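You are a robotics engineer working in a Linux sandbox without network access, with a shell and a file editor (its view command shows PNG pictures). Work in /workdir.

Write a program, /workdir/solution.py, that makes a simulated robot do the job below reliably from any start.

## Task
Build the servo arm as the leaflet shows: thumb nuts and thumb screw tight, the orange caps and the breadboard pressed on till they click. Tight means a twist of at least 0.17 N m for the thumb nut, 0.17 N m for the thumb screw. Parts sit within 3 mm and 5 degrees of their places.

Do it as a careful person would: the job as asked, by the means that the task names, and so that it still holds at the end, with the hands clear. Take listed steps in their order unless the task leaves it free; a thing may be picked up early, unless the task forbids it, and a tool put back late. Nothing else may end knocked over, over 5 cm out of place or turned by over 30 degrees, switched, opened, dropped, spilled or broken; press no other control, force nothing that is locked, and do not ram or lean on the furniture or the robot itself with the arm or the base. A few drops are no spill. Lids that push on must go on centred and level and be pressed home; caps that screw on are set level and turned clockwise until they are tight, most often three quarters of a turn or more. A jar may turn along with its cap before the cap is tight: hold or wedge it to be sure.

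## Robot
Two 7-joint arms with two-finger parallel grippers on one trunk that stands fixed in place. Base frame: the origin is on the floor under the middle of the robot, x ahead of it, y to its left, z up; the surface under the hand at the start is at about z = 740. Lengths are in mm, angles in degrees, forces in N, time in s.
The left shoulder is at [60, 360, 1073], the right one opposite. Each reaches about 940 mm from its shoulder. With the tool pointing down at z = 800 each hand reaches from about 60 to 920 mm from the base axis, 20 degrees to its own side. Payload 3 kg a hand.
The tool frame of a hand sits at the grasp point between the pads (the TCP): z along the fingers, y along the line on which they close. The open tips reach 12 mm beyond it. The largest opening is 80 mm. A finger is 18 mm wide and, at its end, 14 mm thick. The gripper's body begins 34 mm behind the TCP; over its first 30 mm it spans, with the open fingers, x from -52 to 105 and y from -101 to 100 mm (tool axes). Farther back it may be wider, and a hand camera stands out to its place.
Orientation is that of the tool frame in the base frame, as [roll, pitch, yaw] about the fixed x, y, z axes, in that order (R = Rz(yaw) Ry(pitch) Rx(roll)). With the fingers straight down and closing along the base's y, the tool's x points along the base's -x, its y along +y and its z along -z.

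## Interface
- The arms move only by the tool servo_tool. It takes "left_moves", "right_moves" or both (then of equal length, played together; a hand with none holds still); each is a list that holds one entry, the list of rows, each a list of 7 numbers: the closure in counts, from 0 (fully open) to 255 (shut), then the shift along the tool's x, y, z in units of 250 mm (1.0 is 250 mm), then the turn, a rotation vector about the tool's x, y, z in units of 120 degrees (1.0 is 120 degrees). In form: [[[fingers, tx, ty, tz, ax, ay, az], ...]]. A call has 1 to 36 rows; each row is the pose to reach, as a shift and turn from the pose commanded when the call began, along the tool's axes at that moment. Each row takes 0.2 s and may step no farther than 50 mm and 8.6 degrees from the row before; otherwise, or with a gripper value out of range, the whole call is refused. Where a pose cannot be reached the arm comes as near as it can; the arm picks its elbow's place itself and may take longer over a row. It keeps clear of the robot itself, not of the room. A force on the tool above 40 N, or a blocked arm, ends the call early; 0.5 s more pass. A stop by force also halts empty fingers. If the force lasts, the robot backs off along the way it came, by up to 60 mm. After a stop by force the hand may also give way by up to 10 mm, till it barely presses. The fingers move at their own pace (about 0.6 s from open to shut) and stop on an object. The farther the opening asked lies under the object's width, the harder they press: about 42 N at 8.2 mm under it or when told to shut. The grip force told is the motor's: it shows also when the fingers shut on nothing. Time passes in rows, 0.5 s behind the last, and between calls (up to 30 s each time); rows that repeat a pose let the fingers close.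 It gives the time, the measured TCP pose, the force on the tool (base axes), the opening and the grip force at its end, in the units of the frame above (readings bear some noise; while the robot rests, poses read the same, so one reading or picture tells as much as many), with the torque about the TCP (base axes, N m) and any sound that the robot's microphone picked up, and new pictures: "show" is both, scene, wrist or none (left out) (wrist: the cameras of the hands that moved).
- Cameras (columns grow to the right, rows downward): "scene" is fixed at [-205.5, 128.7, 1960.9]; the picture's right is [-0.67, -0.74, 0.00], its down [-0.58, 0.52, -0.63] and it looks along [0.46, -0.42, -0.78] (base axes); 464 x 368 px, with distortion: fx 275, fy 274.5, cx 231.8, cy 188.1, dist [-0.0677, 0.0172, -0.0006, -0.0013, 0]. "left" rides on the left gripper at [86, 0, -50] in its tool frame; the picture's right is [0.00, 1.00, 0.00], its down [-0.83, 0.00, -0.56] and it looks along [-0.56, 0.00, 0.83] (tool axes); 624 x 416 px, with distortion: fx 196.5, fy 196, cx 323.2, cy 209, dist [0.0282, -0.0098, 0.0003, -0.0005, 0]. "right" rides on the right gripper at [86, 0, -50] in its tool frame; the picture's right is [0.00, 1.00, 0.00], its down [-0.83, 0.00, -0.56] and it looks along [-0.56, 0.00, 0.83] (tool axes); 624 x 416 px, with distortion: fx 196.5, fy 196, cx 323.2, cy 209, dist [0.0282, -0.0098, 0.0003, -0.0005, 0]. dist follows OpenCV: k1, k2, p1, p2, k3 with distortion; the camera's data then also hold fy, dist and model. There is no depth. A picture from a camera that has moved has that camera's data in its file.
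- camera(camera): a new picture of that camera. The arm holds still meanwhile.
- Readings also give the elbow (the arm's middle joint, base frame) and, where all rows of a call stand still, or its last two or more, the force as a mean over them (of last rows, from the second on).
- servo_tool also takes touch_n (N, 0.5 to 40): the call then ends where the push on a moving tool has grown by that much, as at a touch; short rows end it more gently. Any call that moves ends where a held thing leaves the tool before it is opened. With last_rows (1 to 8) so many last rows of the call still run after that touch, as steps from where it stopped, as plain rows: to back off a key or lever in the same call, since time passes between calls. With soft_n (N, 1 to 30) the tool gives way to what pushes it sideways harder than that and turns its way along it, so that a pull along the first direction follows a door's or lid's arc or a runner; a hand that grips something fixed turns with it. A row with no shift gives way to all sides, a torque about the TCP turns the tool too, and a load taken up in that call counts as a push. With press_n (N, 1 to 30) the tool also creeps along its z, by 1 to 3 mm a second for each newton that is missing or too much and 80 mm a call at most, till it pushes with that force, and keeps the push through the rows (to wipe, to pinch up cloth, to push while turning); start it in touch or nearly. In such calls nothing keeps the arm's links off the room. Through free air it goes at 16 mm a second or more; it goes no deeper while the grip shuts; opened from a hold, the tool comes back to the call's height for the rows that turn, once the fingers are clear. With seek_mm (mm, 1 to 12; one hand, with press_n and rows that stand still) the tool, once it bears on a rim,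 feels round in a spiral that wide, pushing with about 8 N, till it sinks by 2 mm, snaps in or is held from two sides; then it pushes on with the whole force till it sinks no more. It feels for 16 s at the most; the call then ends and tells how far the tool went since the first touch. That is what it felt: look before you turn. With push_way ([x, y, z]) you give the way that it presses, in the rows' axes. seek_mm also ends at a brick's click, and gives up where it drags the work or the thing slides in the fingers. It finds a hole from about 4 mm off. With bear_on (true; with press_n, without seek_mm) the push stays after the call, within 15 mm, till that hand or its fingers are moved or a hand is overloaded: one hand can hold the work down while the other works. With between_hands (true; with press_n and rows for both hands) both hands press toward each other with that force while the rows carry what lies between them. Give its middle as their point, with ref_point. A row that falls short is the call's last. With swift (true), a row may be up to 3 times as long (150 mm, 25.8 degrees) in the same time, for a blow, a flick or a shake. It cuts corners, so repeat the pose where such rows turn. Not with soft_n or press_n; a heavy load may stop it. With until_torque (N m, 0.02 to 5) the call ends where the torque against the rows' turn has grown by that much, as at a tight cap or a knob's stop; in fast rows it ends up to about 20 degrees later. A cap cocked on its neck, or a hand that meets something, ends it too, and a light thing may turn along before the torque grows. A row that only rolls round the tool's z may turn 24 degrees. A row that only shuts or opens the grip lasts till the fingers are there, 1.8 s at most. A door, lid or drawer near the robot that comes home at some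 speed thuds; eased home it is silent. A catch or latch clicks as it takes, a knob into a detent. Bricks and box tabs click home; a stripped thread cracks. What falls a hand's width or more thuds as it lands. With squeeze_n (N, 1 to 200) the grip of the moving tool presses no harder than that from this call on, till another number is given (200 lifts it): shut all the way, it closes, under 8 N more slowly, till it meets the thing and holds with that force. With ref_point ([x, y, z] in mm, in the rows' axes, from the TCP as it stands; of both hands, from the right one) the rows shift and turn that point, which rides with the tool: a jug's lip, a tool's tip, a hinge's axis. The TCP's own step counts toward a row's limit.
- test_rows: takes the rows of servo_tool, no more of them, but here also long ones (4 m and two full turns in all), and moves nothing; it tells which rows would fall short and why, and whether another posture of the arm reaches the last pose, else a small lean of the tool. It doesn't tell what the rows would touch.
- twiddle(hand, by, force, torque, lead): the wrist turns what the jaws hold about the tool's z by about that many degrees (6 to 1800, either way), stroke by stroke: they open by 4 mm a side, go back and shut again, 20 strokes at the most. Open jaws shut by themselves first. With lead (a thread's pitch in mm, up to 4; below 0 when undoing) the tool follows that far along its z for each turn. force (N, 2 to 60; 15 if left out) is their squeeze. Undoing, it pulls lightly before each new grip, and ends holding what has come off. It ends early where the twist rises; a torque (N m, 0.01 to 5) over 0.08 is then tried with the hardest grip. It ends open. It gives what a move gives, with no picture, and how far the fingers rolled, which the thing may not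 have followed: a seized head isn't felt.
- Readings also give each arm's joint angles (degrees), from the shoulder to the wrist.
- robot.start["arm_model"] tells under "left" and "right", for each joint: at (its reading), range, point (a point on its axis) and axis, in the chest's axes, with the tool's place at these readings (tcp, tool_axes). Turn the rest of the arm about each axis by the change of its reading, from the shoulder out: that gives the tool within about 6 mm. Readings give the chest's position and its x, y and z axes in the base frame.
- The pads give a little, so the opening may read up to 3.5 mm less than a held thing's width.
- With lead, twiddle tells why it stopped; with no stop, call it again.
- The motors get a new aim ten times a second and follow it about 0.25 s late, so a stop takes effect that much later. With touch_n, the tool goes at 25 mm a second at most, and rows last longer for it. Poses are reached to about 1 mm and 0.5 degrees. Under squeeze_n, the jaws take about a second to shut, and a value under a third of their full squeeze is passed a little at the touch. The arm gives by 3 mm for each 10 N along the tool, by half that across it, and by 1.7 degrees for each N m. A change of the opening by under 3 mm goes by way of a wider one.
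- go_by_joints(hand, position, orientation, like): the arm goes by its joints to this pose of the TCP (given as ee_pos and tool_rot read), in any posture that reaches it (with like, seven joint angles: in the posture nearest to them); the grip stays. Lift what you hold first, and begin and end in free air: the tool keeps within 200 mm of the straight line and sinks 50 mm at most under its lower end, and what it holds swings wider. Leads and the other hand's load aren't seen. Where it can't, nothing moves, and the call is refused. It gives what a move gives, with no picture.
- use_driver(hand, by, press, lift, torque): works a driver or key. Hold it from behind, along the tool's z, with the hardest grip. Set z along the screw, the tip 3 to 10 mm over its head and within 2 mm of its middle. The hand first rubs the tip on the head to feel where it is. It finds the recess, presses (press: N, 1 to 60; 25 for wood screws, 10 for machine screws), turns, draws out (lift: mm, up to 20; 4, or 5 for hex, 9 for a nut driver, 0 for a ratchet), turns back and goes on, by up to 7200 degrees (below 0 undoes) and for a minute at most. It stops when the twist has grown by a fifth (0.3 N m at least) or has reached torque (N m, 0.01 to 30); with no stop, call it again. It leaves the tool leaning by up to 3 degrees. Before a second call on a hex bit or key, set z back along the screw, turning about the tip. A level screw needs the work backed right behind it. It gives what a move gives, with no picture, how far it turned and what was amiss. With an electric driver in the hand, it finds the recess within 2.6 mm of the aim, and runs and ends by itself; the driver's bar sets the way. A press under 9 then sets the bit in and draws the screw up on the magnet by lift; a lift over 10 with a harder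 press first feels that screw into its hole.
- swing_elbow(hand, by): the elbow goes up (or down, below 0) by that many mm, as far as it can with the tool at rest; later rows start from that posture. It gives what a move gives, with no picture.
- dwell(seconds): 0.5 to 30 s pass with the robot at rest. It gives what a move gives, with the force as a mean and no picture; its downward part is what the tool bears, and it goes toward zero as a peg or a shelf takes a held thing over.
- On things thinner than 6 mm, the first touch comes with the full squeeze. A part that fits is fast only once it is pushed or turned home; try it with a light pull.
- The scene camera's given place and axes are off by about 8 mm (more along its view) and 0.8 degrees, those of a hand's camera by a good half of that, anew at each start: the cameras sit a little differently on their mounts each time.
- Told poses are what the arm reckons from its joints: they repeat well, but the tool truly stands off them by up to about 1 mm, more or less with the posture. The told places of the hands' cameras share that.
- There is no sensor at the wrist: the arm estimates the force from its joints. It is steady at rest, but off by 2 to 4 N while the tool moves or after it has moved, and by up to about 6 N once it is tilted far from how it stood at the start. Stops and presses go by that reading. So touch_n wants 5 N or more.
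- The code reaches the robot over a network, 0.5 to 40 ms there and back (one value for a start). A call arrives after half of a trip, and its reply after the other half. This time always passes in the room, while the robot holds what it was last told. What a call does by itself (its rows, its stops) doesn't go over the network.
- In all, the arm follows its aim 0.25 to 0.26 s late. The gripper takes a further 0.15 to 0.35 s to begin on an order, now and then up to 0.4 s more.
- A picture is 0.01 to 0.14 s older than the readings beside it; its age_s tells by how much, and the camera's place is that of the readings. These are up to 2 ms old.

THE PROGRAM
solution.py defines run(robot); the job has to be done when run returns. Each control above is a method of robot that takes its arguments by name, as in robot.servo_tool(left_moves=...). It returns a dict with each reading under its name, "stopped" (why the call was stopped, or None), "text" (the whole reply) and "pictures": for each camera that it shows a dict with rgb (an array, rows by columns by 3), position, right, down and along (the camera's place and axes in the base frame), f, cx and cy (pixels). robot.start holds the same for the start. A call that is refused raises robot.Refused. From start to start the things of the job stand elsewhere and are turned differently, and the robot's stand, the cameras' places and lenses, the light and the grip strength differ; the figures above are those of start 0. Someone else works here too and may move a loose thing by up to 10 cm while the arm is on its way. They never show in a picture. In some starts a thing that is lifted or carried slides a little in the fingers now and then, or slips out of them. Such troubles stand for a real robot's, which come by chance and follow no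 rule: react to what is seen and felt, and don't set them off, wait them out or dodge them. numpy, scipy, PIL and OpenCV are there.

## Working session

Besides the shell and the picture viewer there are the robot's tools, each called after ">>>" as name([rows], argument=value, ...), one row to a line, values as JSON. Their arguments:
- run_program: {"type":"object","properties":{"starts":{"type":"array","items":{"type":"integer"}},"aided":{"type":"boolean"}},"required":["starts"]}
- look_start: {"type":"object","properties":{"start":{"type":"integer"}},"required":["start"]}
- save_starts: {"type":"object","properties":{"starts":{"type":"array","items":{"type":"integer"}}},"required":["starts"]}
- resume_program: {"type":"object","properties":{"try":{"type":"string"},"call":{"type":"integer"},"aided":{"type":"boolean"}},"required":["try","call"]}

Start 0 reads:
time: 0.0
left_ee_pos: [659.8, 216.9, 1066.9]
left_tool_rot: [180.0, 0.0, -180.0]
left_ft_force: [0.0, 0.0, 0.0]
left_torque: [0.0, 0.0, 0.0]
left_gripper_width: 80.1
left_finger_force: 0.0
left_joint angles: [9.1, 12.1, 4.7, 103.5, -1.1, 64.5, 14.1]
left_elbow: [203.9, 329.8, 1365.0]
right_ee_pos: [541.4, -214.1, 1061.2]
right_tool_rot: [-179.9, 0.0, -179.9]
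right_ft_force: [0.0, 0.0, 0.0]
right_torque: [0.0, 0.0, 0.0]
right_gripper_width: 80.1
right_finger_force: 0.1
right_joint angles: [11.0, -6.9, 5.8, 128.0, 0.7, 58.9, 16.2]
right_elbow: [100.7, -343.9, 1396.9]
chest position: [0.2, -0.0, 1073.0]
chest axes: [[1.0, -0.0004, 0.0], [0.0004, 1.0, 0.0], [0.0, 0.0, 1.0]]
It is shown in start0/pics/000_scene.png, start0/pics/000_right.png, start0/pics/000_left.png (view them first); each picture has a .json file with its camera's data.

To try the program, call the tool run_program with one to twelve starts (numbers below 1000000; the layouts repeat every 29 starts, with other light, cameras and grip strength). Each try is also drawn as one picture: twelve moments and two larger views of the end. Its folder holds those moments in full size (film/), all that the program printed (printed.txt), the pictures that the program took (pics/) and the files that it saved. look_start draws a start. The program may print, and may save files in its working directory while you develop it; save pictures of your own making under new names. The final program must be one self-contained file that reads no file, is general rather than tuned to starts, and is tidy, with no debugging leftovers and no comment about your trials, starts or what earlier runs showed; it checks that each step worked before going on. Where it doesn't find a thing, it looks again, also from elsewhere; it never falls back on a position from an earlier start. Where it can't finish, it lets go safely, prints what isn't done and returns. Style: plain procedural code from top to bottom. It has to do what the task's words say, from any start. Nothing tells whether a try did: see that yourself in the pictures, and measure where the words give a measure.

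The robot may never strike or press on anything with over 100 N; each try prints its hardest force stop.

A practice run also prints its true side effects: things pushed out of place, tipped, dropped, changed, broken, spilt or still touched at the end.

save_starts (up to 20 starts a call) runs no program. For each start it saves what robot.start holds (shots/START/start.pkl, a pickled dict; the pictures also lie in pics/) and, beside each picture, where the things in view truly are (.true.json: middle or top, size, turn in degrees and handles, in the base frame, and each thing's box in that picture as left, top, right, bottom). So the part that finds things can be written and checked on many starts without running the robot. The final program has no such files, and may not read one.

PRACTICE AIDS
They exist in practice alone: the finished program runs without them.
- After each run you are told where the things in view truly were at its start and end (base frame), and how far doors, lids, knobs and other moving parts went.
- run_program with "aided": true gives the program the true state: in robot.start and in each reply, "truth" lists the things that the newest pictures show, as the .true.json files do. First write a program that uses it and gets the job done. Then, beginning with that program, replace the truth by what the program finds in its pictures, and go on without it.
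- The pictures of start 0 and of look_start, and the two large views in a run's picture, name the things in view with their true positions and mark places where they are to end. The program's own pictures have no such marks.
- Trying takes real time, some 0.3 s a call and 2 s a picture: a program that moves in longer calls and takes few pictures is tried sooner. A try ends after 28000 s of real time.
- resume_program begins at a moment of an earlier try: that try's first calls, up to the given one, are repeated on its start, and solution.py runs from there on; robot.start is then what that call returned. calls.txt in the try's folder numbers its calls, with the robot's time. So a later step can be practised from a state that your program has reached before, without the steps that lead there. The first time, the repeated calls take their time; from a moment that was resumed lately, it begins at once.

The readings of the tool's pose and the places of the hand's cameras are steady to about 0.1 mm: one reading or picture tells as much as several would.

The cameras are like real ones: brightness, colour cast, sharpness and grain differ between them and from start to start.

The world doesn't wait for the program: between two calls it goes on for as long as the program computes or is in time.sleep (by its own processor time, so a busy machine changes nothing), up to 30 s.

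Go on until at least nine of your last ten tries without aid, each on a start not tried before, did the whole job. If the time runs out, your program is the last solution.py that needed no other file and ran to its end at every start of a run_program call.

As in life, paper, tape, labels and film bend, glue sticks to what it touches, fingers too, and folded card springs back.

```bash
cd /workdir && ls -laR . | head -100 && cat start0/pics/*.json
```

```text
.:
total 16
drwxr-xr-x  4 agent agent 4096 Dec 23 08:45 .
drwxr-xr-x 22 root  root  4096 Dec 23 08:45 ..
drwxr-xr-x  2 agent agent 4096 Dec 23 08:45 pics
drwxr-xr-x  3 agent agent 4096 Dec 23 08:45 start0

./pics:
total 8
drwxr-xr-x 2 agent agent 4096 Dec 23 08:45 .
drwxr-xr-x 4 agent agent 4096 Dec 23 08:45 ..

./start0:
total 12
drwxr-xr-x 3 agent agent 4096 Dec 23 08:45 .
drwxr-xr-x 4 agent agent 4096 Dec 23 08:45 ..
drwxr-xr-x 2 agent agent 4096 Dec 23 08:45 pics

./start0/pics:
total 976
drwxr-xr-x 2 agent agent   4096 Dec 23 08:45 .
drwxr-xr-x 3 agent agent   4096 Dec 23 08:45 ..
-rw-r--r-- 1 agent agent    273 Jan  1  1970 000_left.json
-rw-r--r-- 1 agent agent 364758 Jan  1  1970 000_left.png
-rw-r--r-- 1 agent agent    272 Jan  1  1970 000_right.json
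-rw-r--r-- 1 agent agent 368801 Jan  1  1970 000_right.png
-rw-r--r-- 1 agent agent    277 Jan  1  1970 000_scene.json
-rw-r--r-- 1 agent agent 233923 Jan  1  1970 000_scene.png
{"position": [574.4, 215.7, 1116.4], "right": [-0.0008, 1.0, -0.0003], "down": [0.8266, 0.0009, 0.5628], "along": [0.5628, 0.0003, -0.8266], "f": 196.5, "cx": 323.2, "cy": 209.0, "fy": 196.0, "dist": [0.0282, -0.0098, 0.0003, -0.0005, 0], "model": "radial", "age_s": 0.024}{"position": [455.0, -214.7, 1111.5], "right": [-0.0031, 1.0, -0.0017], "down": [0.8271, 0.0035, 0.562], "along": [0.562, 0.0003, -0.8271], "f": 196.5, "cx": 323.2, "cy": 209.0, "fy": 196.0, "dist": [0.0282, -0.0098, 0.0003, -0.0005, 0], "model": "radial", "age_s": 0.021}{"position": [-205.5, 128.7, 1960.9], "right": [-0.6717, -0.7408, 0.0], "down": [-0.5773, 0.5235, -0.6267], "along": [0.4642, -0.4209, -0.7793], "f": 275.0, "cx": 231.8, "cy": 188.1, "fy": 274.5, "dist": [-0.0677, 0.0172, -0.0006, -0.0013, 0], "model": "radial", "age_s": 0.03}
```

View /workdir/start0/pics/000_scene.png

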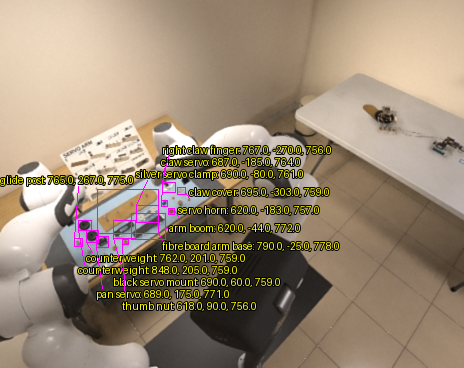

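View /workdir/start0/pics/000_right.png

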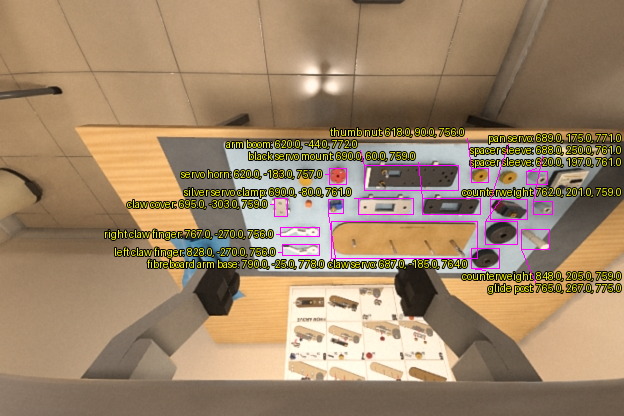

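View /workdir/start0/pics/000_left.png

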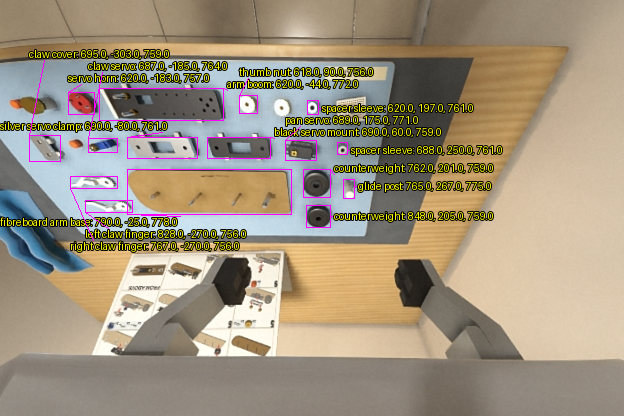

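>>> save_starts(starts=[0,1,2,3,4,5,6,7,8,9,10,11,12,13,14,15,16,17,18,19])

```text
shots/0: start.pkl, pics/000_scene.true.json, pics/000_right.true.json, pics/000_left.true.json
shots/1: start.pkl, pics/000_scene.true.json, pics/000_right.true.json, pics/000_left.true.json
shots/2: start.pkl, pics/000_scene.true.json, pics/000_right.true.json, pics/000_left.true.json
shots/3: start.pkl, pics/000_scene.true.json, pics/000_right.true.json, pics/000_left.true.json
shots/4: start.pkl, pics/000_scene.true.json, pics/000_right.true.json, pics/000_left.true.json
shots/5: start.pkl, pics/000_scene.true.json, pics/000_right.true.json, pics/000_left.true.json
shots/6: start.pkl, pics/000_scene.true.json, pics/000_right.true.json, pics/000_left.true.json
shots/7: start.pkl, pics/000_scene.true.json, pics/000_right.true.json, pics/000_left.true.json
shots/8: start.pkl, pics/000_scene.true.json, pics/000_right.true.json, pics/000_left.true.json
shots/9: start.pkl, pics/000_scene.true.json, pics/000_right.true.json, pics/000_left.true.json
shots/10: start.pkl, pics/000_scene.true.json, pics/000_right.true.json, pics/000_left.true.json
shots/11: start.pkl, pics/000_scene.true.json, pics/000_right.true.json, pics/000_left.true.json
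shots/12: start.pkl, pics/000_scene.true.json, pics/000_right.true.json, pics/000_left.true.json
shots/13: start.pkl, pics/000_scene.true.json, pics/000_right.true.json, pics/000_left.true.json
shots/14: start.pkl, pics/000_scene.true.json, pics/000_right.true.json, pics/000_left.true.json
shots/15: start.pkl, pics/000_scene.true.json, pics/000_right.true.json, pics/000_left.true.json
shots/16: start.pkl, pics/000_scene.true.json, pics/000_right.true.json, pics/000_left.true.json
shots/17: start.pkl, pics/000_scene.true.json, pics/000_right.true.json, pics/000_left.true.json
shots/18: start.pkl, pics/000_scene.true.json, pics/000_right.true.json, pics/000_left.true.json
shots/19: start.pkl, pics/000_scene.true.json, pics/000_right.true.json, pics/000_left.true.json
```

>>> look_start(start=1)

```text
time: 0.0
left_ee_pos: [529.6, 283.7, 1053.4]
left_tool_rot: [-180.0, 0.0, -180.0]
left_ft_force: [0.0, 0.0, 0.0]
left_torque: [0.0, 0.0, 0.0]
left_gripper_width: 80.0
left_finger_force: 0.1
left_joint angles: [3.9, -11.2, 5.2, 133.9, 1.2, 57.3, 8.3]
left_elbow: [79.1, 351.0, 1399.1]
right_ee_pos: [628.2, -205.7, 1030.9]
right_tool_rot: [180.0, -0.1, 179.9]
right_ft_force: [0.0, 0.0, 0.0]
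right_torque: [0.0, 0.0, 0.0]
right_gripper_width: 80.0
right_finger_force: 0.1
right_joint angles: [10.7, 9.2, 4.7, 112.8, -0.9, 58.1, 15.8]
right_elbow: [188.0, -329.1, 1372.0]
chest position: [-0.0, 0.1, 1073.0]
chest axes: [[1.0, 0.0, 0.0], [0.0, 1.0, 0.0], [0.0, 0.0, 1.0]]
pictures: runs/002_start1/pics/000_scene.png, runs/002_start1/pics/000_right.png, runs/002_start1/pics/000_left.png
```

```bash
cd /workdir && ls -R shots/0 runs; for f in shots/0/pics/*.true.json; do echo $f; cat $f; echo; done; python3 -c "
import pickle
d=pickle.load(open('shots/0/start.pkl','rb'))
for k,v in d.items():
    if k!='pictures': print(k, ':', v)
for k,v in d['pictures'].items():
    print(k,{a:(b if a!='rgb' else b.shape) for a,b in v.items()})
"; nproc; free -g; python3 -V; pip list 2>/dev/null
```

```text
runs:
002_start1

runs/002_start1:
pics

runs/002_start1/pics:
000_left.json
000_left.png
000_right.json
000_right.png
000_scene.json
000_scene.png

shots/0:
pics
start.pkl

shots/0/pics:
000_left.json
000_left.png
000_left.true.json
000_right.json
000_right.png
000_right.true.json
000_scene.json
000_scene.png
000_scene.true.json
shots/0/pics/000_left.true.json
{"time_s": 0.0, "things": [{"name": "fibreboard arm base", "centre": [790.0, -25.0, 778.0], "size": [330.0, 104.0, 58.0], "yaw": -90.0, "tilt": 0, "foot_top_z": [749.0, 807.0], "box": [127, 169, 291, 214]}, {"name": "counterweight", "centre": [762.0, 201.0, 759.0], "size": [56.0, 56.0, 20.0], "yaw": -90.0, "tilt": 0, "foot_top_z": [749.0, 769.0], "box": [303, 169, 330, 197]}, {"name": "spacer sleeve", "centre": [620.0, 197.0, 761.0], "size": [16.0, 15.0, 24.0], "yaw": -90.0, "tilt": 0, "foot_top_z": [749.0, 773.0], "box": [307, 100, 318, 114]}, {"name": "counterweight", "centre": [848.0, 205.0, 759.0], "size": [56.0, 56.0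, 20.0], "yaw": -90.0, "tilt": 0, "foot_top_z": [749.0, 769.0], "box": [306, 205, 330, 227]}, {"name": "spacer sleeve", "centre": [688.0, 250.0, 761.0], "size": [16.0, 15.0, 24.0], "yaw": -90.0, "tilt": 0, "foot_top_z": [749.0, 773.0], "box": [337, 142, 347, 154]}, {"name": "black servo mount", "centre": [690.0, 60.0, 759.0], "size": [108.0, 36.0, 5.0], "yaw": -90.0, "tilt": 0, "foot_top_z": [757.0, 762.0], "box": [207, 137, 270, 158]}, {"name": "pan servo", "centre": [689.0, 175.0, 771.0], "size": [54.0, 20.0, 44.0], "yaw": -98.0, "tilt": 0, "foot_top_z": [749.0, 793.0], "box": [285, 140, 316, 160]}, {"name": "silver servo clamp", "centre": [690.0, -80.0, 761.0], "size": [108.0, 36.0, 8.0], "yaw": -90.0, "tilt": 0, "foot_top_z": [757.0, 765.0], "box": [127, 137, 197, 158]}, {"name": "glide post", "centre": [765.0, 267.0, 775.0], "size": [16.0, 16.0, 53.0], "yaw": -90.0, "tilt": 0, "foot_top_z": [749.0, 802.0], "box": [343, 179, 354, 198]}, {"name": "servo horn", "centre": [620.0, -183.0, 757.0], "size": [32.0, 32.0, 17.0], "yaw": -70.0, "tilt": 0, "foot_top_z": [749.0, 766.0], "box": [68, 92, 94, 114]}, {"name": "arm boom", "centre": [620.0, -44.0, 772.0], "size": [174.0, 44.0, 30.0], "yaw": -90.0, "tilt": 0, "foot_top_z": [757.0, 787.0], "box": [99, 88, 223, 120]}, {"name": "claw servo", "centre": [687.0, -185.0, 764.0], "size": [32.0, 12.0, 30.0], "yaw": -80.0, "tilt": 0, "foot_top_z": [749.0, 778.0], "box": [88, 138, 117, 152]}, {"name": "left claw finger", "centre": [828.0, -270.0, 756.0], "size": [92.0, 23.0, 14.0], "yaw": -90.0, "tilt": 0, "foot_top_z": [749.0, 763.0], "box": [85, 200, 132, 212]}, {"name": "right claw finger", "centre": [767.0, -270.0, 756.0], "size": [92.0, 23.0, 14.0], "yaw": -90.0, "tilt": 0, "foot_top_z": [749.0, 763.0], "box": [70, 176, 117,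 188]}, {"name": "claw cover", "centre": [695.0, -303.0, 759.0], "size": [24.0, 46.0, 4.0], "yaw": -90.0, "tilt": 0, "foot_top_z": [757.0, 761.0], "box": [29, 135, 60, 161]}, {"name": "thumb nut", "centre": [618.0, 90.0, 756.0], "size": [25.0, 25.0, 14.0], "yaw": -90.0, "tilt": 0, "foot_top_z": [749.0, 763.0], "box": [239, 95, 257, 113]}]}
shots/0/pics/000_right.true.json
{"time_s": 0.0, "things": [{"name": "fibreboard arm base", "centre": [790.0, -25.0, 778.0], "size": [330.0, 104.0, 58.0], "yaw": -90.0, "tilt": 0, "foot_top_z": [749.0, 807.0], "box": [331, 221, 477, 258]}, {"name": "counterweight", "centre": [762.0, 201.0, 759.0], "size": [56.0, 56.0, 20.0], "yaw": -90.0, "tilt": 0, "foot_top_z": [749.0, 769.0], "box": [485, 221, 517, 244]}, {"name": "spacer sleeve", "centre": [620.0, 197.0, 761.0], "size": [16.0, 15.0, 24.0], "yaw": -90.0, "tilt": 0, "foot_top_z": [749.0, 773.0], "box": [526, 171, 547, 184]}, {"name": "counterweight", "centre": [848.0, 205.0, 759.0], "size": [56.0, 56.0, 20.0], "yaw": -90.0, "tilt": 0, "foot_top_z": [749.0, 769.0], "box": [471, 248, 499, 268]}, {"name": "spacer sleeve", "centre": [688.0, 250.0, 761.0], "size": [16.0, 15.0, 24.0], "yaw": -90.0, "tilt": 0, "foot_top_z": [749.0, 773.0], "box": [533, 201, 552, 214]}, {"name": "black servo mount", "centre": [690.0, 60.0, 759.0], "size": [108.0, 36.0, 5.0], "yaw": -90.0, "tilt": 0, "foot_top_z": [757.0, 762.0], "box": [422, 198, 480, 214]}, {"name": "pan servo", "centre": [689.0, 175.0, 771.0], "size": [54.0, 20.0, 44.0], "yaw": -98.0, "tilt": 0, "foot_top_z": [749.0, 793.0], "box": [490, 199, 527, 219]}, {"name": "silver servo clamp", "centre": [690.0, -80.0, 761.0], "size": [108.0, 36.0, 8.0], "yaw": -90.0, "tilt": 0, "foot_top_z": [757.0, 765.0], "box": [358, 198, 413, 214]}, {"name": "glide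 post", "centre": [765.0, 267.0, 775.0], "size": [16.0, 16.0, 53.0], "yaw": -90.0, "tilt": 0, "foot_top_z": [749.0, 802.0], "box": [521, 229, 549, 249]}, {"name": "servo horn", "centre": [620.0, -183.0, 757.0], "size": [32.0, 32.0, 17.0], "yaw": -70.0, "tilt": 0, "foot_top_z": [749.0, 766.0], "box": [329, 168, 346, 184]}, {"name": "arm boom", "centre": [620.0, -44.0, 772.0], "size": [174.0, 44.0, 30.0], "yaw": -90.0, "tilt": 0, "foot_top_z": [757.0, 787.0], "box": [364, 165, 458, 190]}, {"name": "claw servo", "centre": [687.0, -185.0, 764.0], "size": [32.0, 12.0, 30.0], "yaw": -80.0, "tilt": 0, "foot_top_z": [749.0, 778.0], "box": [328, 199, 343, 213]}, {"name": "left claw finger", "centre": [828.0, -270.0, 756.0], "size": [92.0, 23.0, 14.0], "yaw": -90.0, "tilt": 0, "foot_top_z": [749.0, 763.0], "box": [282, 244, 319, 255]}, {"name": "right claw finger", "centre": [767.0, -270.0, 756.0], "size": [92.0, 23.0, 14.0], "yaw": -90.0, "tilt": 0, "foot_top_z": [749.0, 763.0], "box": [280, 227, 319, 236]}, {"name": "claw cover", "centre": [695.0, -303.0, 759.0], "size": [24.0, 46.0, 4.0], "yaw": -90.0, "tilt": 0, "foot_top_z": [757.0, 761.0], "box": [274, 198, 287, 216]}, {"name": "thumb nut", "centre": [618.0, 90.0, 756.0], "size": [25.0, 25.0, 14.0], "yaw": -90.0, "tilt": 0, "foot_top_z": [749.0, 763.0], "box": [471, 168, 488, 182]}]}
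shots/0/pics/000_scene.true.json
{"time_s": 0.0, "things": [{"name": "fibreboard arm base", "centre": [790.0, -25.0, 778.0], "size": [330.0, 104.0, 58.0], "yaw": -90.0, "tilt": 0, "foot_top_z": [749.0, 807.0], "box": [97, 189, 158, 233]}, {"name": "counterweight", "centre": [762.0, 201.0, 759.0], "size": [56.0, 56.0, 20.0], "yaw": -90.0, "tilt": 0, "foot_top_z": [749.0, 769.0], "box": [86, 230, 98, 242]}, {"name": "spacer sleeve", "centre": [620.0, 197.0, 761.0], "size": [16.0, 15.0, 24.0], "yaw": -90.0, "tilt": 0, "foot_top_z": [749.0, 773.0]}, {"name": "counterweight", "centre": [848.0, 205.0, 759.0], "size": [56.0, 56.0, 20.0], "yaw": -90.0, "tilt": 0, "foot_top_z": [749.0, 769.0], "box": [78, 220, 91, 230]}, {"name": "spacer sleeve", "centre": [688.0, 250.0, 761.0], "size": [16.0, 15.0, 24.0], "yaw": -90.0, "tilt": 0, "foot_top_z": [749.0, 773.0]}, {"name": "black servo mount", "centre": [690.0, 60.0, 759.0], "size": [108.0, 36.0, 5.0], "yaw": -90.0, "tilt": 0, "foot_top_z": [757.0, 762.0], "box": [113, 220, 135, 238]}, {"name": "pan servo", "centre": [689.0, 175.0, 771.0], "size": [54.0, 20.0, 44.0], "yaw": -98.0, "tilt": 0, "foot_top_z": [749.0, 793.0], "box": [96, 236, 108, 247]}, {"name": "silver servo clamp", "centre": [690.0, -80.0, 761.0], "size": [108.0, 36.0, 8.0], "yaw": -90.0, "tilt": 0, "foot_top_z": [757.0, 765.0], "box": [136, 205, 158, 222]}, {"name": "glide post", "centre": [765.0, 267.0, 775.0], "size": [16.0, 16.0, 53.0], "yaw": -90.0, "tilt": 0, "foot_top_z": [749.0, 802.0], "box": [74, 238, 82, 246]}, {"name": "servo horn", "centre": [620.0, -183.0, 757.0], "size": [32.0, 32.0, 17.0], "yaw": -70.0, "tilt": 0, "foot_top_z": [749.0, 766.0], "box": [168, 208, 174, 214]}, {"name": "arm boom", "centre": [620.0, -44.0, 772.0], "size": [174.0, 44.0, 30.0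], "yaw": -90.0, "tilt": 0, "foot_top_z": [757.0, 787.0], "box": [131, 213, 165, 239]}, {"name": "claw servo", "centre": [687.0, -185.0, 764.0], "size": [32.0, 12.0, 30.0], "yaw": -80.0, "tilt": 0, "foot_top_z": [749.0, 778.0], "box": [161, 200, 167, 206]}, {"name": "left claw finger", "centre": [828.0, -270.0, 756.0], "size": [92.0, 23.0, 14.0], "yaw": -90.0, "tilt": 0, "foot_top_z": [749.0, 763.0]}, {"name": "right claw finger", "centre": [767.0, -270.0, 756.0], "size": [92.0, 23.0, 14.0], "yaw": -90.0, "tilt": 0, "foot_top_z": [749.0, 763.0], "box": [162, 182, 175, 192]}, {"name": "claw cover", "centre": [695.0, -303.0, 759.0], "size": [24.0, 46.0, 4.0], "yaw": -90.0, "tilt": 0, "foot_top_z": [757.0, 761.0], "box": [177, 187, 185, 194]}, {"name": "thumb nut", "centre": [618.0, 90.0, 756.0], "size": [25.0, 25.0, 14.0], "yaw": -90.0, "tilt": 0, "foot_top_z": [749.0, 763.0], "box": [122, 239, 128, 244]}]}
stopped : None
text : time: 0.0
left_ee_pos: [659.8, 216.9, 1066.9]
left_tool_rot: [180.0, 0.0, -180.0]
left_ft_force: [0.0, 0.0, 0.0]
left_torque: [0.0, 0.0, 0.0]
left_gripper_width: 80.1
left_finger_force: 0.0
left_joint angles: [9.1, 12.1, 4.7, 103.5, -1.1, 64.5, 14.1]
left_elbow: [203.9, 329.8, 1365.0]
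right_ee_pos: [541.4, -214.1, 1061.2]
right_tool_rot: [-179.9, 0.0, -179.9]
right_ft_force: [0.0, 0.0, 0.0]
right_torque: [0.0, 0.0, 0.0]
right_gripper_width: 80.1
right_finger_force: 0.1
right_joint angles: [11.0, -6.9, 5.8, 128.0, 0.7, 58.9, 16.2]
right_elbow: [100.7, -343.9, 1396.9]
chest position: [0.2, -0.0, 1073.0]
chest axes: [[1.0, -0.0004, 0.0], [0.0004, 1.0, 0.0], [0.0, 0.0, 1.0]]
time : 0.0
left_ee_pos : [659.8, 216.9, 1066.9]
left_tool_rot : [180.0, 0.0, -180.0]
left_ft_force : [0.0, 0.0, 0.0]
left_torque : [0.0, 0.0, 0.0]
left_gripper_width : 80.1
left_finger_force : 0.0
left_joint angles : [9.1, 12.1, 4.7, 103.5, -1.1, 64.5, 14.1]
left_elbow : [203.9, 329.8, 1365.0]
right_ee_pos : [541.4, -214.1, 1061.2]
right_tool_rot : [-179.9, 0.0, -179.9]
right_ft_force : [0.0, 0.0, 0.0]
right_torque : [0.0, 0.0, 0.0]
right_gripper_width : 80.1
right_finger_force : 0.1
right_joint angles : [11.0, -6.9, 5.8, 128.0, 0.7, 58.9, 16.2]
right_elbow : [100.7, -343.9, 1396.9]
chest position : [0.2, -0.0, 1073.0]
chest axes : [[1.0, -0.0004, 0.0], [0.0004, 1.0, 0.0], [0.0, 0.0, 1.0]]
arm_model : {'left': {'at': [9.1, 12.06, 4.66, 103.48, -1.07, 64.51, 14.11], 'range': [[-164.0, 164.0], [-99.0, 99.0], [-164.0, 164.0], [6.0, 174.0], [-164.0, 164.0], [-33.0, 179.0], [-209.0, 119.0]], 'point': [[60.0, 360.0, 0.0], [60.0, 360.0, 0.0], [125.2, 349.6, 309.0], [203.5, 330.2, 291.9], [574.5, 238.5, 201.0], [574.5, 238.5, 201.0], [659.8, 217.0, 94.0]], 'axis': [[0.0, 0.0, -1.0], [0.1582, 0.9874, 0.0], [-0.2063, 0.0331, -0.9779], [0.2361, 0.9716, -0.017], [-0.8753, 0.2203, 0.4305], [0.244, 0.9698, -0.0001], [0.0002, 0.0001, 1.0]], 'slides': [False, False, False, False, False, False, False], 'tcp': [659.8, 217.0, -6.0], 'tool_axes': [[-1.0, 0.0003, 0.0002], [0.0003, 1.0, -0.0001], [-0.0002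, -0.0001, -1.0]]}, 'right': {'at': [11.01, -6.87, 5.75, 128.02, 0.7, 58.89, 16.21], 'range': [[-164.0, 164.0], [-99.0, 99.0], [-164.0, 164.0], [6.0, 174.0], [-164.0, 164.0], [-33.0, 179.0], [-209.0, 119.0]], 'point': [[60.0, -360.0, 0.0], [60.0, -360.0, 0.0], [22.9, -367.2, 313.7], [101.3, -343.5, 323.5], [457.3, -238.2, 195.3], [457.3, -238.2, 195.3], [541.6, -213.6, 88.2]], 'axis': [[0.0, 0.0, 1.0], [-0.1909, 0.9816, 0.0], [-0.1174, -0.0228, 0.9928], [-0.2876, 0.9577, -0.012], [0.8211, 0.2401, -0.5178], [-0.2816, 0.9595, -0.0015], [-0.0008, -0.0018, -1.0]], 'slides': [False, False, False, False, False, False, False], 'tcp': [541.6, -213.8, -11.8], 'tool_axes': [[-1.0, -0.0026, 0.0008], [-0.0026, 1.0, -0.0018], [-0.0008, -0.0018, -1.0]]}}
scene {'position': array([-205.5,  128.7, 1960.9]), 'right': array([-0.6717, -0.7408,  0.    ]), 'down': array([-0.5773,  0.5235, -0.6267]), 'along': array([ 0.4642, -0.4209, -0.7793]), 'f': 275.0, 'cx': 231.8, 'cy': 188.1, 'fy': 274.5, 'dist': array([-0.0677,  0.0172, -0.0006, -0.0013,  0.    ]), 'model': 'radial', 'age_s': 0.03, 'rgb': (368, 464, 3)}
right {'position': array([ 455. , -214.7, 1111.5]), 'right': array([-0.0031,  1.    , -0.0017]), 'down': array([0.8271, 0.0035, 0.562 ]), 'along': array([ 5.620e-01,  3.000e-04, -8.271e-01]), 'f': 196.5, 'cx': 323.2, 'cy': 209.0, 'fy': 196.0, 'dist': array([ 0.0282, -0.0098,  0.0003, -0.0005,  0.    ]), 'model': 'radial', 'age_s': 0.021, 'rgb': (416, 624, 3)}
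left {'position': array([ 574.4,  215.7, 1116.4]), 'right': array([-8.e-04,  1.e+00, -3.e-04]), 'down': array([0.8266, 0.0009, 0.5628]), 'along': array([ 5.628e-01,  3.000e-04, -8.266e-01]), 'f': 196.5, 'cx': 323.2, 'cy': 209.0, 'fy': 196.0, 'dist': array([ 0.0282, -0.0098,  0.0003, -0.0005,  0.    ]), 'model': 'radial', 'age_s': 0.024, 'rgb': (416, 624, 3)}
2
               total        used        free      shared  buff/cache   available
Mem:               3           0           3           0           0           3
Swap:              0           0           0
Python 3.13.15
```

View /workdir/runs/002_start1/pics/000_left.png

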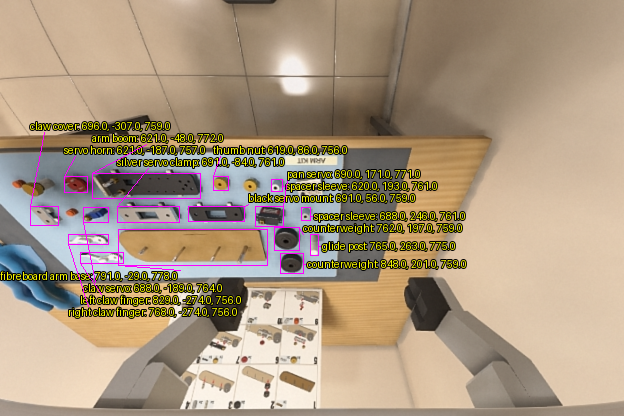

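View /workdir/runs/002_start1/pics/000_right.png

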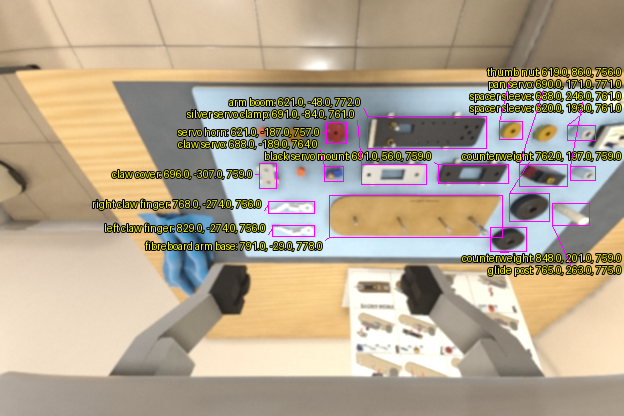

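>>> save_starts(starts=[20,21,22,23,24,25,26,27,28,29,30])

```text
shots/20: start.pkl, pics/000_scene.true.json, pics/000_right.true.json, pics/000_left.true.json
shots/21: start.pkl, pics/000_scene.true.json, pics/000_right.true.json, pics/000_left.true.json
shots/22: start.pkl, pics/000_scene.true.json, pics/000_right.true.json, pics/000_left.true.json
shots/23: start.pkl, pics/000_scene.true.json, pics/000_right.true.json, pics/000_left.true.json
shots/24: start.pkl, pics/000_scene.true.json, pics/000_right.true.json, pics/000_left.true.json
shots/25: start.pkl, pics/000_scene.true.json, pics/000_right.true.json, pics/000_left.true.json
shots/26: start.pkl, pics/000_scene.true.json, pics/000_right.true.json, pics/000_left.true.json
shots/27: start.pkl, pics/000_scene.true.json, pics/000_right.true.json, pics/000_left.true.json
shots/28: start.pkl, pics/000_scene.true.json, pics/000_right.true.json, pics/000_left.true.json
shots/29: start.pkl, pics/000_scene.true.json, pics/000_right.true.json, pics/000_left.true.json
shots/30: start.pkl, pics/000_scene.true.json, pics/000_right.true.json, pics/000_left.true.json
```

```bash
cd /workdir && cat > /tmp/a.py <<'E'
import json,glob,pickle
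for s in range(31):
    try: d=pickle.load(open(f'shots/{s}/start.pkl','rb'))
    except: continue
    th={}
    for c in ('scene','left','right'):
        for t in json.load(open(f'shots/{s}/pics/000_{c}.true.json'))['things']:
            th[(t['name'],tuple(t['centre']))]=t
    print(s,d['left_ee_pos'],d['right_ee_pos'],d['chest position'],d['chest axes'][0], len(th))
    b=[t for t in th.values() if 'base' in t['name']][0]
    print('   base',b['centre'],b['yaw'],b['size'])
    print('   ',' | '.join(f"{t['name'][-10:]} {t['centre'][0]-b['centre'][0]:.0f},{t['centre'][1]-b['centre'][1]:.0f},{t['yaw']:.0f}" for k,t in sorted(th.items())))
E
python3 /tmp/a.py; python3 -c "import cv2,scipy,numpy,PIL;print(cv2.__version__,scipy.__version__,numpy.__version__,PIL.__version__)"
```

```text
0 [659.8, 216.9, 1066.9] [541.4, -214.1, 1061.2] [0.2, -0.0, 1073.0] [1.0, -0.0004, 0.0] 16
   base [790.0, -25.0, 778.0] -90.0 [330.0, 104.0, 58.0]
    arm boom -170,-19,-90 | ervo mount -100,85,-90 | claw cover -95,-278,-90 | claw servo -103,-160,-80 | nterweight -28,226,-90 | nterweight 58,230,-90 | d arm base 0,0,-90 | glide post -25,292,-90 | law finger 38,-245,-90 | pan servo -101,200,-98 | law finger -23,-245,-90 | servo horn -170,-158,-70 | ervo clamp -100,-55,-90 | cer sleeve -170,222,-90 | cer sleeve -102,275,-90 | thumb nut -172,115,-90
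1 [529.6, 283.7, 1053.4] [628.2, -205.7, 1030.9] [-0.0, 0.1, 1073.0] [1.0, 0.0, 0.0] 16
   base [791.0, -29.0, 778.0] -90.0 [330.0, 104.0, 58.0]
    arm boom -170,-19,-90 | ervo mount -100,85,-90 | claw cover -95,-278,-90 | claw servo -103,-160,-80 | nterweight -29,226,-90 | nterweight 57,230,-90 | d arm base 0,0,-90 | glide post -26,292,-90 | law finger 38,-245,-90 | pan servo -101,200,-98 | law finger -23,-245,-90 | servo horn -170,-158,-70 | ervo clamp -100,-55,-90 | cer sleeve -171,222,-90 | cer sleeve -103,275,-90 | thumb nut -172,115,-90
2 [533.5, 255.8, 1097.3] [533.7, -229.2, 1041.4] [0.0, -0.0, 1072.9] [1.0, 0.0, 0.0] 16
   base [791.0, -28.0, 778.0] -90.0 [330.0, 104.0, 58.0]
    arm boom -171,-18,-90 | ervo mount -100,86,-90 | claw cover -97,-277,-90 | claw servo -104,-159,-80 | nterweight -27,226,-90 | nterweight 59,230,-90 | d arm base 0,0,-90 | glide post -24,292,-90 | law finger 37,-244,-90 | pan servo -100,201,-98 | law finger -24,-244,-90 | servo horn -171,-157,-70 | ervo clamp -101,-54,-90 | cer sleeve -169,223,-90 | cer sleeve -101,276,-90 | thumb nut -172,116,-90
3 [520.4, 293.8, 1056.8] [534.5, -254.8, 1022.3] [-0.1, -0.1, 1073.0] [1.0, -0.0004, 0.0] 16
   base [794.0, -11.0, 778.0] -90.0 [330.0, 104.0, 58.0]
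    arm boom -170,-18,-90 | ervo mount -100,86,-90 | claw cover -96,-277,-90 | claw servo -104,-159,-80 | nterweight -27,226,-90 | nterweight 59,230,-90 | d arm base 0,0,-90 | glide post -24,292,-90 | law finger 37,-244,-90 | pan servo -100,201,-98 | law finger -24,-244,-90 | servo horn -171,-157,-70 | ervo clamp -100,-54,-90 | cer sleeve -169,223,-90 | cer sleeve -101,276,-90 | thumb nut -172,116,-90
4 [461.1, 263.4, 1085.6] [503.9, -213.0, 1004.5] [-0.1, -0.3, 1072.9] [1.0, 0.0, 0.0] 16
   base [788.0, -19.0, 778.0] -90.0 [330.0, 104.0, 58.0]
    arm boom -170,-19,-90 | ervo mount -100,85,-90 | claw cover -94,-278,-90 | claw servo -102,-160,-80 | nterweight -29,226,-90 | nterweight 57,231,-90 | d arm base 0,0,-90 | glide post -26,292,-90 | law finger 39,-244,-90 | pan servo -101,200,-98 | law finger -22,-244,-90 | servo horn -169,-158,-70 | ervo clamp -100,-55,-90 | cer sleeve -171,222,-90 | cer sleeve -103,275,-90 | thumb nut -172,115,-90
5 [614.7, 258.8, 992.3] [628.0, -206.8, 996.7] [-0.1, -0.2, 1073.0] [1.0, -0.0004, 0.0] 16
   base [790.0, -25.0, 778.0] -90.0 [330.0, 104.0, 58.0]
    arm boom -170,-19,-90 | ervo mount -100,85,-90 | claw cover -95,-278,-90 | claw servo -103,-160,-80 | nterweight -28,226,-90 | nterweight 58,230,-90 | d arm base 0,0,-90 | glide post -25,292,-90 | law finger 38,-245,-90 | pan servo -101,200,-98 | law finger -23,-245,-90 | servo horn -170,-158,-70 | ervo clamp -100,-55,-90 | cer sleeve -170,222,-90 | cer sleeve -102,275,-90 | thumb nut -172,115,-90
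6 [643.9, 237.1, 1035.4] [534.4, -267.0, 1026.0] [0.1, -0.1, 1073.0] [1.0, -0.0004, 0.0] 16
   base [790.0, -25.0, 778.0] -90.0 [330.0, 104.0, 58.0]
    arm boom -170,-19,-90 | ervo mount -100,85,-90 | claw cover -95,-278,-90 | claw servo -103,-160,-80 | nterweight -28,226,-90 | nterweight 58,230,-90 | d arm base 0,0,-90 | glide post -25,292,-90 | law finger 38,-245,-90 | pan servo -101,200,-98 | law finger -23,-245,-90 | servo horn -170,-158,-70 | ervo clamp -100,-55,-90 | cer sleeve -170,222,-90 | cer sleeve -102,275,-90 | thumb nut -172,115,-90
7 [601.5, 245.4, 999.1] [591.6, -294.7, 1088.6] [0.1, 0.0, 1073.0] [1.0, -0.0004, 0.0] 16
   base [790.0, -25.0, 778.0] -90.0 [330.0, 104.0, 58.0]
    arm boom -170,-19,-90 | ervo mount -100,85,-90 | claw cover -95,-278,-90 | claw servo -103,-160,-80 | nterweight -28,226,-90 | nterweight 58,230,-90 | d arm base 0,0,-90 | glide post -25,292,-90 | law finger 38,-245,-90 | pan servo -101,200,-98 | law finger -23,-245,-90 | servo horn -170,-158,-70 | ervo clamp -100,-55,-90 | cer sleeve -170,222,-90 | cer sleeve -102,275,-90 | thumb nut -172,115,-90
8 [506.4, 260.9, 1080.3] [525.3, -186.5, 1065.4] [-0.0, 0.0, 1073.1] [1.0, -0.0004, 0.0] 16
   base [790.0, -25.0, 778.0] -90.0 [330.0, 104.0, 58.0]
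    arm boom -170,-19,-90 | ervo mount -100,85,-90 | claw cover -95,-278,-90 | claw servo -103,-160,-80 | nterweight -28,226,-90 | nterweight 58,230,-90 | d arm base 0,0,-90 | glide post -25,292,-90 | law finger 38,-245,-90 | pan servo -101,200,-98 | law finger -23,-245,-90 | servo horn -170,-158,-70 | ervo clamp -100,-55,-90 | cer sleeve -170,222,-90 | cer sleeve -102,275,-90 | thumb nut -172,115,-90
9 [630.6, 228.3, 1022.9] [502.8, -228.2, 1015.9] [0.1, -0.1, 1073.0] [1.0, -0.0004, 0.0] 16
   base [790.0, -25.0, 778.0] -90.0 [330.0, 104.0, 58.0]
    arm boom -170,-19,-90 | ervo mount -100,85,-90 | claw cover -95,-278,-90 | claw servo -103,-160,-80 | nterweight -28,226,-90 | nterweight 58,230,-90 | d arm base 0,0,-90 | glide post -25,292,-90 | law finger 38,-245,-90 | pan servo -101,200,-98 | law finger -23,-245,-90 | servo horn -170,-158,-70 | ervo clamp -100,-55,-90 | cer sleeve -170,222,-90 | cer sleeve -102,275,-90 | thumb nut -172,115,-90
10 [647.3, 247.1, 1062.3] [494.7, -199.1, 1030.2] [0.0, 0.0, 1073.0] [1.0, -0.0004, 0.0] 16
   base [790.0, -25.0, 778.0] -90.0 [330.0, 104.0, 58.0]
    arm boom -170,-19,-90 | ervo mount -100,85,-90 | claw cover -95,-278,-90 | claw servo -103,-160,-80 | nterweight -28,226,-90 | nterweight 58,230,-90 | d arm base 0,0,-90 | glide post -25,292,-90 | law finger 38,-245,-90 | pan servo -101,200,-98 | law finger -23,-245,-90 | servo horn -170,-158,-70 | ervo clamp -100,-55,-90 | cer sleeve -170,222,-90 | cer sleeve -102,275,-90 | thumb nut -172,115,-90
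11 [647.7, 213.5, 993.0] [591.8, -234.8, 1018.4] [0.1, 0.1, 1073.1] [1.0, -0.0004, 0.0] 16
   base [790.0, -25.0, 778.0] -90.0 [330.0, 104.0, 58.0]
    arm boom -170,-19,-90 | ervo mount -100,85,-90 | claw cover -95,-278,-90 | claw servo -103,-160,-80 | nterweight -28,226,-90 | nterweight 58,230,-90 | d arm base 0,0,-90 | glide post -25,292,-90 | law finger 38,-245,-90 | pan servo -101,200,-98 | law finger -23,-245,-90 | servo horn -170,-158,-70 | ervo clamp -100,-55,-90 | cer sleeve -170,222,-90 | cer sleeve -102,275,-90 | thumb nut -172,115,-90
12 [574.6, 240.2, 1017.0] [611.6, -189.5, 1094.4] [-0.1, -0.0, 1073.1] [1.0, -0.0004, 0.0] 16
   base [790.0, -25.0, 778.0] -90.0 [330.0, 104.0, 58.0]
    arm boom -170,-19,-90 | ervo mount -100,85,-90 | claw cover -95,-278,-90 | claw servo -103,-160,-80 | nterweight -28,226,-90 | nterweight 58,230,-90 | d arm base 0,0,-90 | glide post -25,292,-90 | law finger 38,-245,-90 | pan servo -101,200,-98 | law finger -23,-245,-90 | servo horn -170,-158,-70 | ervo clamp -100,-55,-90 | cer sleeve -170,222,-90 | cer sleeve -102,275,-90 | thumb nut -172,115,-90
13 [515.0, 183.8, 1069.8] [490.7, -224.2, 1060.9] [-0.1, -0.0, 1072.9] [1.0, -0.0004, 0.0] 16
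   base [790.0, -25.0, 778.0] -90.0 [330.0, 104.0, 58.0]
    arm boom -170,-19,-90 | ervo mount -100,85,-90 | claw cover -95,-278,-90 | claw servo -103,-160,-80 | nterweight -28,226,-90 | nterweight 58,230,-90 | d arm base 0,0,-90 | glide post -25,292,-90 | law finger 38,-245,-90 | pan servo -101,200,-98 | law finger -23,-245,-90 | servo horn -170,-158,-70 | ervo clamp -100,-55,-90 | cer sleeve -170,222,-90 | cer sleeve -102,275,-90 | thumb nut -172,115,-90
14 [503.2, 276.7, 1092.2] [657.6, -232.0, 1095.3] [-0.1, 0.2, 1073.1] [1.0, -0.0004, 0.0] 16
   base [790.0, -25.0, 778.0] -90.0 [330.0, 104.0, 58.0]
    arm boom -170,-19,-90 | ervo mount -100,85,-90 | claw cover -95,-278,-90 | claw servo -103,-160,-80 | nterweight -28,226,-90 | nterweight 58,230,-90 | d arm base 0,0,-90 | glide post -25,292,-90 | law finger 38,-245,-90 | pan servo -101,200,-98 | law finger -23,-245,-90 | servo horn -170,-158,-70 | ervo clamp -100,-55,-90 | cer sleeve -170,222,-90 | cer sleeve -102,275,-90 | thumb nut -172,115,-90
15 [513.0, 219.6, 1090.0] [590.2, -176.4, 1062.9] [0.2, 0.2, 1073.0] [1.0, -0.0004, 0.0] 16
   base [790.0, -25.0, 778.0] -90.0 [330.0, 104.0, 58.0]
    arm boom -170,-19,-90 | ervo mount -100,85,-90 | claw cover -95,-278,-90 | claw servo -103,-160,-80 | nterweight -28,226,-90 | nterweight 58,230,-90 | d arm base 0,0,-90 | glide post -25,292,-90 | law finger 38,-245,-90 | pan servo -101,200,-98 | law finger -23,-245,-90 | servo horn -170,-158,-70 | ervo clamp -100,-55,-90 | cer sleeve -170,222,-90 | cer sleeve -102,275,-90 | thumb nut -172,115,-90
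16 [561.6, 185.4, 1021.1] [522.5, -171.4, 1067.6] [-0.0, -0.1, 1073.0] [1.0, -0.0004, 0.0] 16
   base [790.0, -25.0, 778.0] -90.0 [330.0, 104.0, 58.0]
    arm boom -170,-19,-90 | ervo mount -100,85,-90 | claw cover -95,-278,-90 | claw servo -103,-160,-80 | nterweight -28,226,-90 | nterweight 58,230,-90 | d arm base 0,0,-90 | glide post -25,292,-90 | law finger 38,-245,-90 | pan servo -101,200,-98 | law finger -23,-245,-90 | servo horn -170,-158,-70 | ervo clamp -100,-55,-90 | cer sleeve -170,222,-90 | cer sleeve -102,275,-90 | thumb nut -172,115,-90
17 [493.5, 238.2, 1093.6] [563.2, -180.2, 1070.0] [-0.1, 0.0, 1072.8] [1.0, -0.0004, 0.0] 16
   base [791.0, -32.0, 778.0] -91.0 [330.0, 104.0, 58.0]
    arm boom -170,-17,-91 | ervo mount -99,86,-91 | claw cover -98,-277,-91 | claw servo -105,-159,-81 | nterweight -25,226,-91 | nterweight 61,229,-91 | d arm base 0,0,-91 | glide post -21,292,-91 | law finger 36,-245,-91 | pan servo -98,201,-99 | law finger -25,-244,-91 | servo horn -172,-156,-71 | ervo clamp -100,-54,-91 | cer sleeve -167,224,-91 | cer sleeve -98,276,-91 | thumb nut -170,117,-91
18 [492.6, 220.6, 1091.4] [488.5, -205.8, 1025.8] [-0.0, 0.1, 1073.0] [1.0, -0.0004, 0.0] 16
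   base [790.0, -25.0, 778.0] -90.0 [330.0, 104.0, 58.0]
    arm boom -170,-19,-90 | ervo mount -100,85,-90 | claw cover -95,-278,-90 | claw servo -103,-160,-80 | nterweight -28,226,-90 | nterweight 58,230,-90 | d arm base 0,0,-90 | glide post -25,292,-90 | law finger 38,-245,-90 | pan servo -101,200,-98 | law finger -23,-245,-90 | servo horn -170,-158,-70 | ervo clamp -100,-55,-90 | cer sleeve -170,222,-90 | cer sleeve -102,275,-90 | thumb nut -172,115,-90
19 [567.1, 200.9, 1033.9] [502.7, -171.2, 1062.3] [0.1, 0.0, 1073.0] [1.0, -0.0004, 0.0] 16
   base [790.0, -25.0, 778.0] -90.0 [330.0, 104.0, 58.0]
    arm boom -170,-19,-90 | ervo mount -100,85,-90 | claw cover -95,-278,-90 | claw servo -103,-160,-80 | nterweight -28,226,-90 | nterweight 58,230,-90 | d arm base 0,0,-90 | glide post -25,292,-90 | law finger 38,-245,-90 | pan servo -101,200,-98 | law finger -23,-245,-90 | servo horn -170,-158,-70 | ervo clamp -100,-55,-90 | cer sleeve -170,222,-90 | cer sleeve -102,275,-90 | thumb nut -172,115,-90
20 [543.4, 265.7, 989.1] [515.4, -172.7, 1090.5] [0.0, 0.1, 1073.2] [1.0, 0.0, 0.0] 16
   base [790.0, -25.0, 778.0] -90.0 [330.0, 104.0, 58.0]
    arm boom -170,-19,-90 | ervo mount -100,85,-90 | claw cover -95,-278,-90 | claw servo -103,-160,-80 | nterweight -28,226,-90 | nterweight 58,230,-90 | d arm base 0,0,-90 | glide post -25,292,-90 | law finger 38,-244,-90 | pan servo -101,200,-98 | law finger -22,-244,-90 | servo horn -170,-158,-70 | ervo clamp -100,-55,-90 | cer sleeve -170,222,-90 | cer sleeve -102,275,-90 | thumb nut -172,115,-90
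21 [573.6, 255.2, 1082.8] [500.4, -251.3, 1045.2] [-0.0, -0.1, 1073.1] [1.0, -0.0004, 0.0] 16
   base [792.0, -9.0, 778.0] -90.0 [330.0, 104.0, 58.0]
    arm boom -170,-18,-90 | ervo mount -99,85,-90 | claw cover -96,-278,-90 | claw servo -104,-159,-80 | nterweight -26,226,-90 | nterweight 60,229,-90 | d arm base 0,0,-90 | glide post -22,292,-90 | law finger 37,-245,-90 | pan servo -99,200,-98 | law finger -24,-244,-90 | servo horn -171,-157,-70 | ervo clamp -100,-55,-90 | cer sleeve -168,223,-90 | cer sleeve -100,275,-90 | thumb nut -171,116,-90
22 [629.6, 301.1, 1060.6] [629.6, -229.7, 1011.0] [-0.1, 0.0, 1072.9] [1.0, -0.0004, 0.0] 16
   base [790.0, -25.0, 778.0] -90.0 [330.0, 104.0, 58.0]
    arm boom -170,-19,-90 | ervo mount -100,85,-90 | claw cover -95,-278,-90 | claw servo -103,-160,-80 | nterweight -28,226,-90 | nterweight 58,230,-90 | d arm base 0,0,-90 | glide post -25,292,-90 | law finger 38,-245,-90 | pan servo -101,200,-98 | law finger -23,-245,-90 | servo horn -170,-158,-70 | ervo clamp -100,-55,-90 | cer sleeve -170,222,-90 | cer sleeve -102,275,-90 | thumb nut -172,115,-90
23 [586.0, 326.7, 1078.8] [484.5, -208.4, 1073.0] [0.1, -0.0, 1073.2] [1.0, -0.0004, 0.0] 16
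   base [790.0, -25.0, 778.0] -90.0 [330.0, 104.0, 58.0]
    arm boom -170,-19,-90 | ervo mount -100,85,-90 | claw cover -95,-278,-90 | claw servo -103,-160,-80 | nterweight -28,226,-90 | nterweight 58,230,-90 | d arm base 0,0,-90 | glide post -25,292,-90 | law finger 38,-245,-90 | pan servo -101,200,-98 | law finger -23,-245,-90 | servo horn -170,-158,-70 | ervo clamp -100,-55,-90 | cer sleeve -170,222,-90 | cer sleeve -102,275,-90 | thumb nut -172,115,-90
24 [467.6, 261.0, 1035.3] [536.3, -261.3, 1037.1] [-0.1, 0.0, 1073.0] [1.0, -0.0004, 0.0] 16
   base [795.0, -3.0, 778.0] -89.0 [330.0, 104.0, 58.0]
    arm boom -170,-21,-89 | ervo mount -102,84,-89 | claw cover -91,-279,-89 | claw servo -101,-161,-79 | nterweight -32,226,-89 | nterweight 54,231,-89 | d arm base 0,0,-89 | glide post -30,292,-89 | law finger 42,-243,-89 | pan servo -104,199,-97 | law finger -19,-244,-89 | servo horn -168,-160,-69 | ervo clamp -99,-56,-89 | cer sleeve -174,220,-89 | cer sleeve -106,274,-89 | thumb nut -174,113,-89
25 [503.6, 270.3, 1078.6] [603.4, -229.7, 1072.4] [-0.2, -0.0, 1073.0] [1.0, -0.0004, 0.0] 16
   base [790.0, -25.0, 778.0] -90.0 [330.0, 104.0, 58.0]
    arm boom -170,-19,-90 | ervo mount -100,85,-90 | claw cover -95,-278,-90 | claw servo -103,-160,-80 | nterweight -28,226,-90 | nterweight 58,230,-90 | d arm base 0,0,-90 | glide post -25,292,-90 | law finger 38,-245,-90 | pan servo -101,200,-98 | law finger -23,-245,-90 | servo horn -170,-158,-70 | ervo clamp -100,-55,-90 | cer sleeve -170,222,-90 | cer sleeve -102,275,-90 | thumb nut -172,115,-90
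26 [499.5, 266.6, 1071.4] [639.2, -260.8, 1073.3] [-0.2, -0.1, 1072.9] [1.0, 0.0, 0.0] 16
   base [790.0, -25.0, 778.0] -90.0 [330.0, 104.0, 58.0]
    arm boom -170,-19,-90 | ervo mount -100,85,-90 | claw cover -95,-278,-90 | claw servo -103,-160,-80 | nterweight -28,226,-90 | nterweight 58,230,-90 | d arm base 0,0,-90 | glide post -25,292,-90 | law finger 38,-244,-90 | pan servo -101,200,-98 | law finger -22,-244,-90 | servo horn -170,-158,-70 | ervo clamp -100,-55,-90 | cer sleeve -170,222,-90 | cer sleeve -102,275,-90 | thumb nut -172,115,-90
27 [577.8, 188.3, 1054.8] [552.9, -282.6, 1007.5] [0.0, 0.1, 1072.9] [1.0, -0.0004, 0.0] 16
   base [790.0, -25.0, 778.0] -90.0 [330.0, 104.0, 58.0]
    arm boom -170,-19,-90 | ervo mount -100,85,-90 | claw cover -95,-278,-90 | claw servo -103,-160,-80 | nterweight -28,226,-90 | nterweight 58,230,-90 | d arm base 0,0,-90 | glide post -25,292,-90 | law finger 38,-245,-90 | pan servo -101,200,-98 | law finger -23,-245,-90 | servo horn -170,-158,-70 | ervo clamp -100,-55,-90 | cer sleeve -170,222,-90 | cer sleeve -102,275,-90 | thumb nut -172,115,-90
28 [518.1, 281.4, 1065.4] [539.4, -237.7, 1008.2] [-0.1, -0.0, 1073.1] [1.0, -0.0004, 0.0] 16
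   base [790.0, -25.0, 778.0] -90.0 [330.0, 104.0, 58.0]
    arm boom -170,-19,-90 | ervo mount -100,85,-90 | claw cover -95,-278,-90 | claw servo -103,-160,-80 | nterweight -28,226,-90 | nterweight 58,230,-90 | d arm base 0,0,-90 | glide post -25,292,-90 | law finger 38,-245,-90 | pan servo -101,200,-98 | law finger -23,-245,-90 | servo horn -170,-158,-70 | ervo clamp -100,-55,-90 | cer sleeve -170,222,-90 | cer sleeve -102,275,-90 | thumb nut -172,115,-90
29 [573.6, 258.8, 1075.7] [631.4, -226.9, 1026.2] [0.1, 0.2, 1073.1] [1.0, -0.0004, 0.0] 16
   base [790.0, -25.0, 778.0] -90.0 [330.0, 104.0, 58.0]
    arm boom -170,-19,-90 | ervo mount -100,85,-90 | claw cover -95,-278,-90 | claw servo -103,-160,-80 | nterweight -28,226,-90 | nterweight 58,230,-90 | d arm base 0,0,-90 | glide post -25,292,-90 | law finger 38,-245,-90 | pan servo -101,200,-98 | law finger -23,-245,-90 | servo horn -170,-158,-70 | ervo clamp -100,-55,-90 | cer sleeve -170,222,-90 | cer sleeve -102,275,-90 | thumb nut -172,115,-90
30 [635.4, 245.5, 1069.4] [580.6, -292.2, 1086.5] [-0.2, -0.2, 1073.1] [1.0, -0.0004, 0.0] 16
   base [791.0, -30.0, 778.0] -90.0 [330.0, 104.0, 58.0]
    arm boom -170,-19,-90 | ervo mount -100,85,-90 | claw cover -95,-278,-90 | claw servo -103,-159,-80 | nterweight -28,226,-90 | nterweight 58,230,-90 | d arm base 0,0,-90 | glide post -25,292,-90 | law finger 38,-244,-90 | pan servo -101,200,-98 | law finger -23,-244,-90 | servo horn -170,-158,-70 | ervo clamp -100,-55,-90 | cer sleeve -170,222,-90 | cer sleeve -102,275,-90 | thumb nut -172,115,-90
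4.12.0 1.16.1 2.3.5 12.3.0
```

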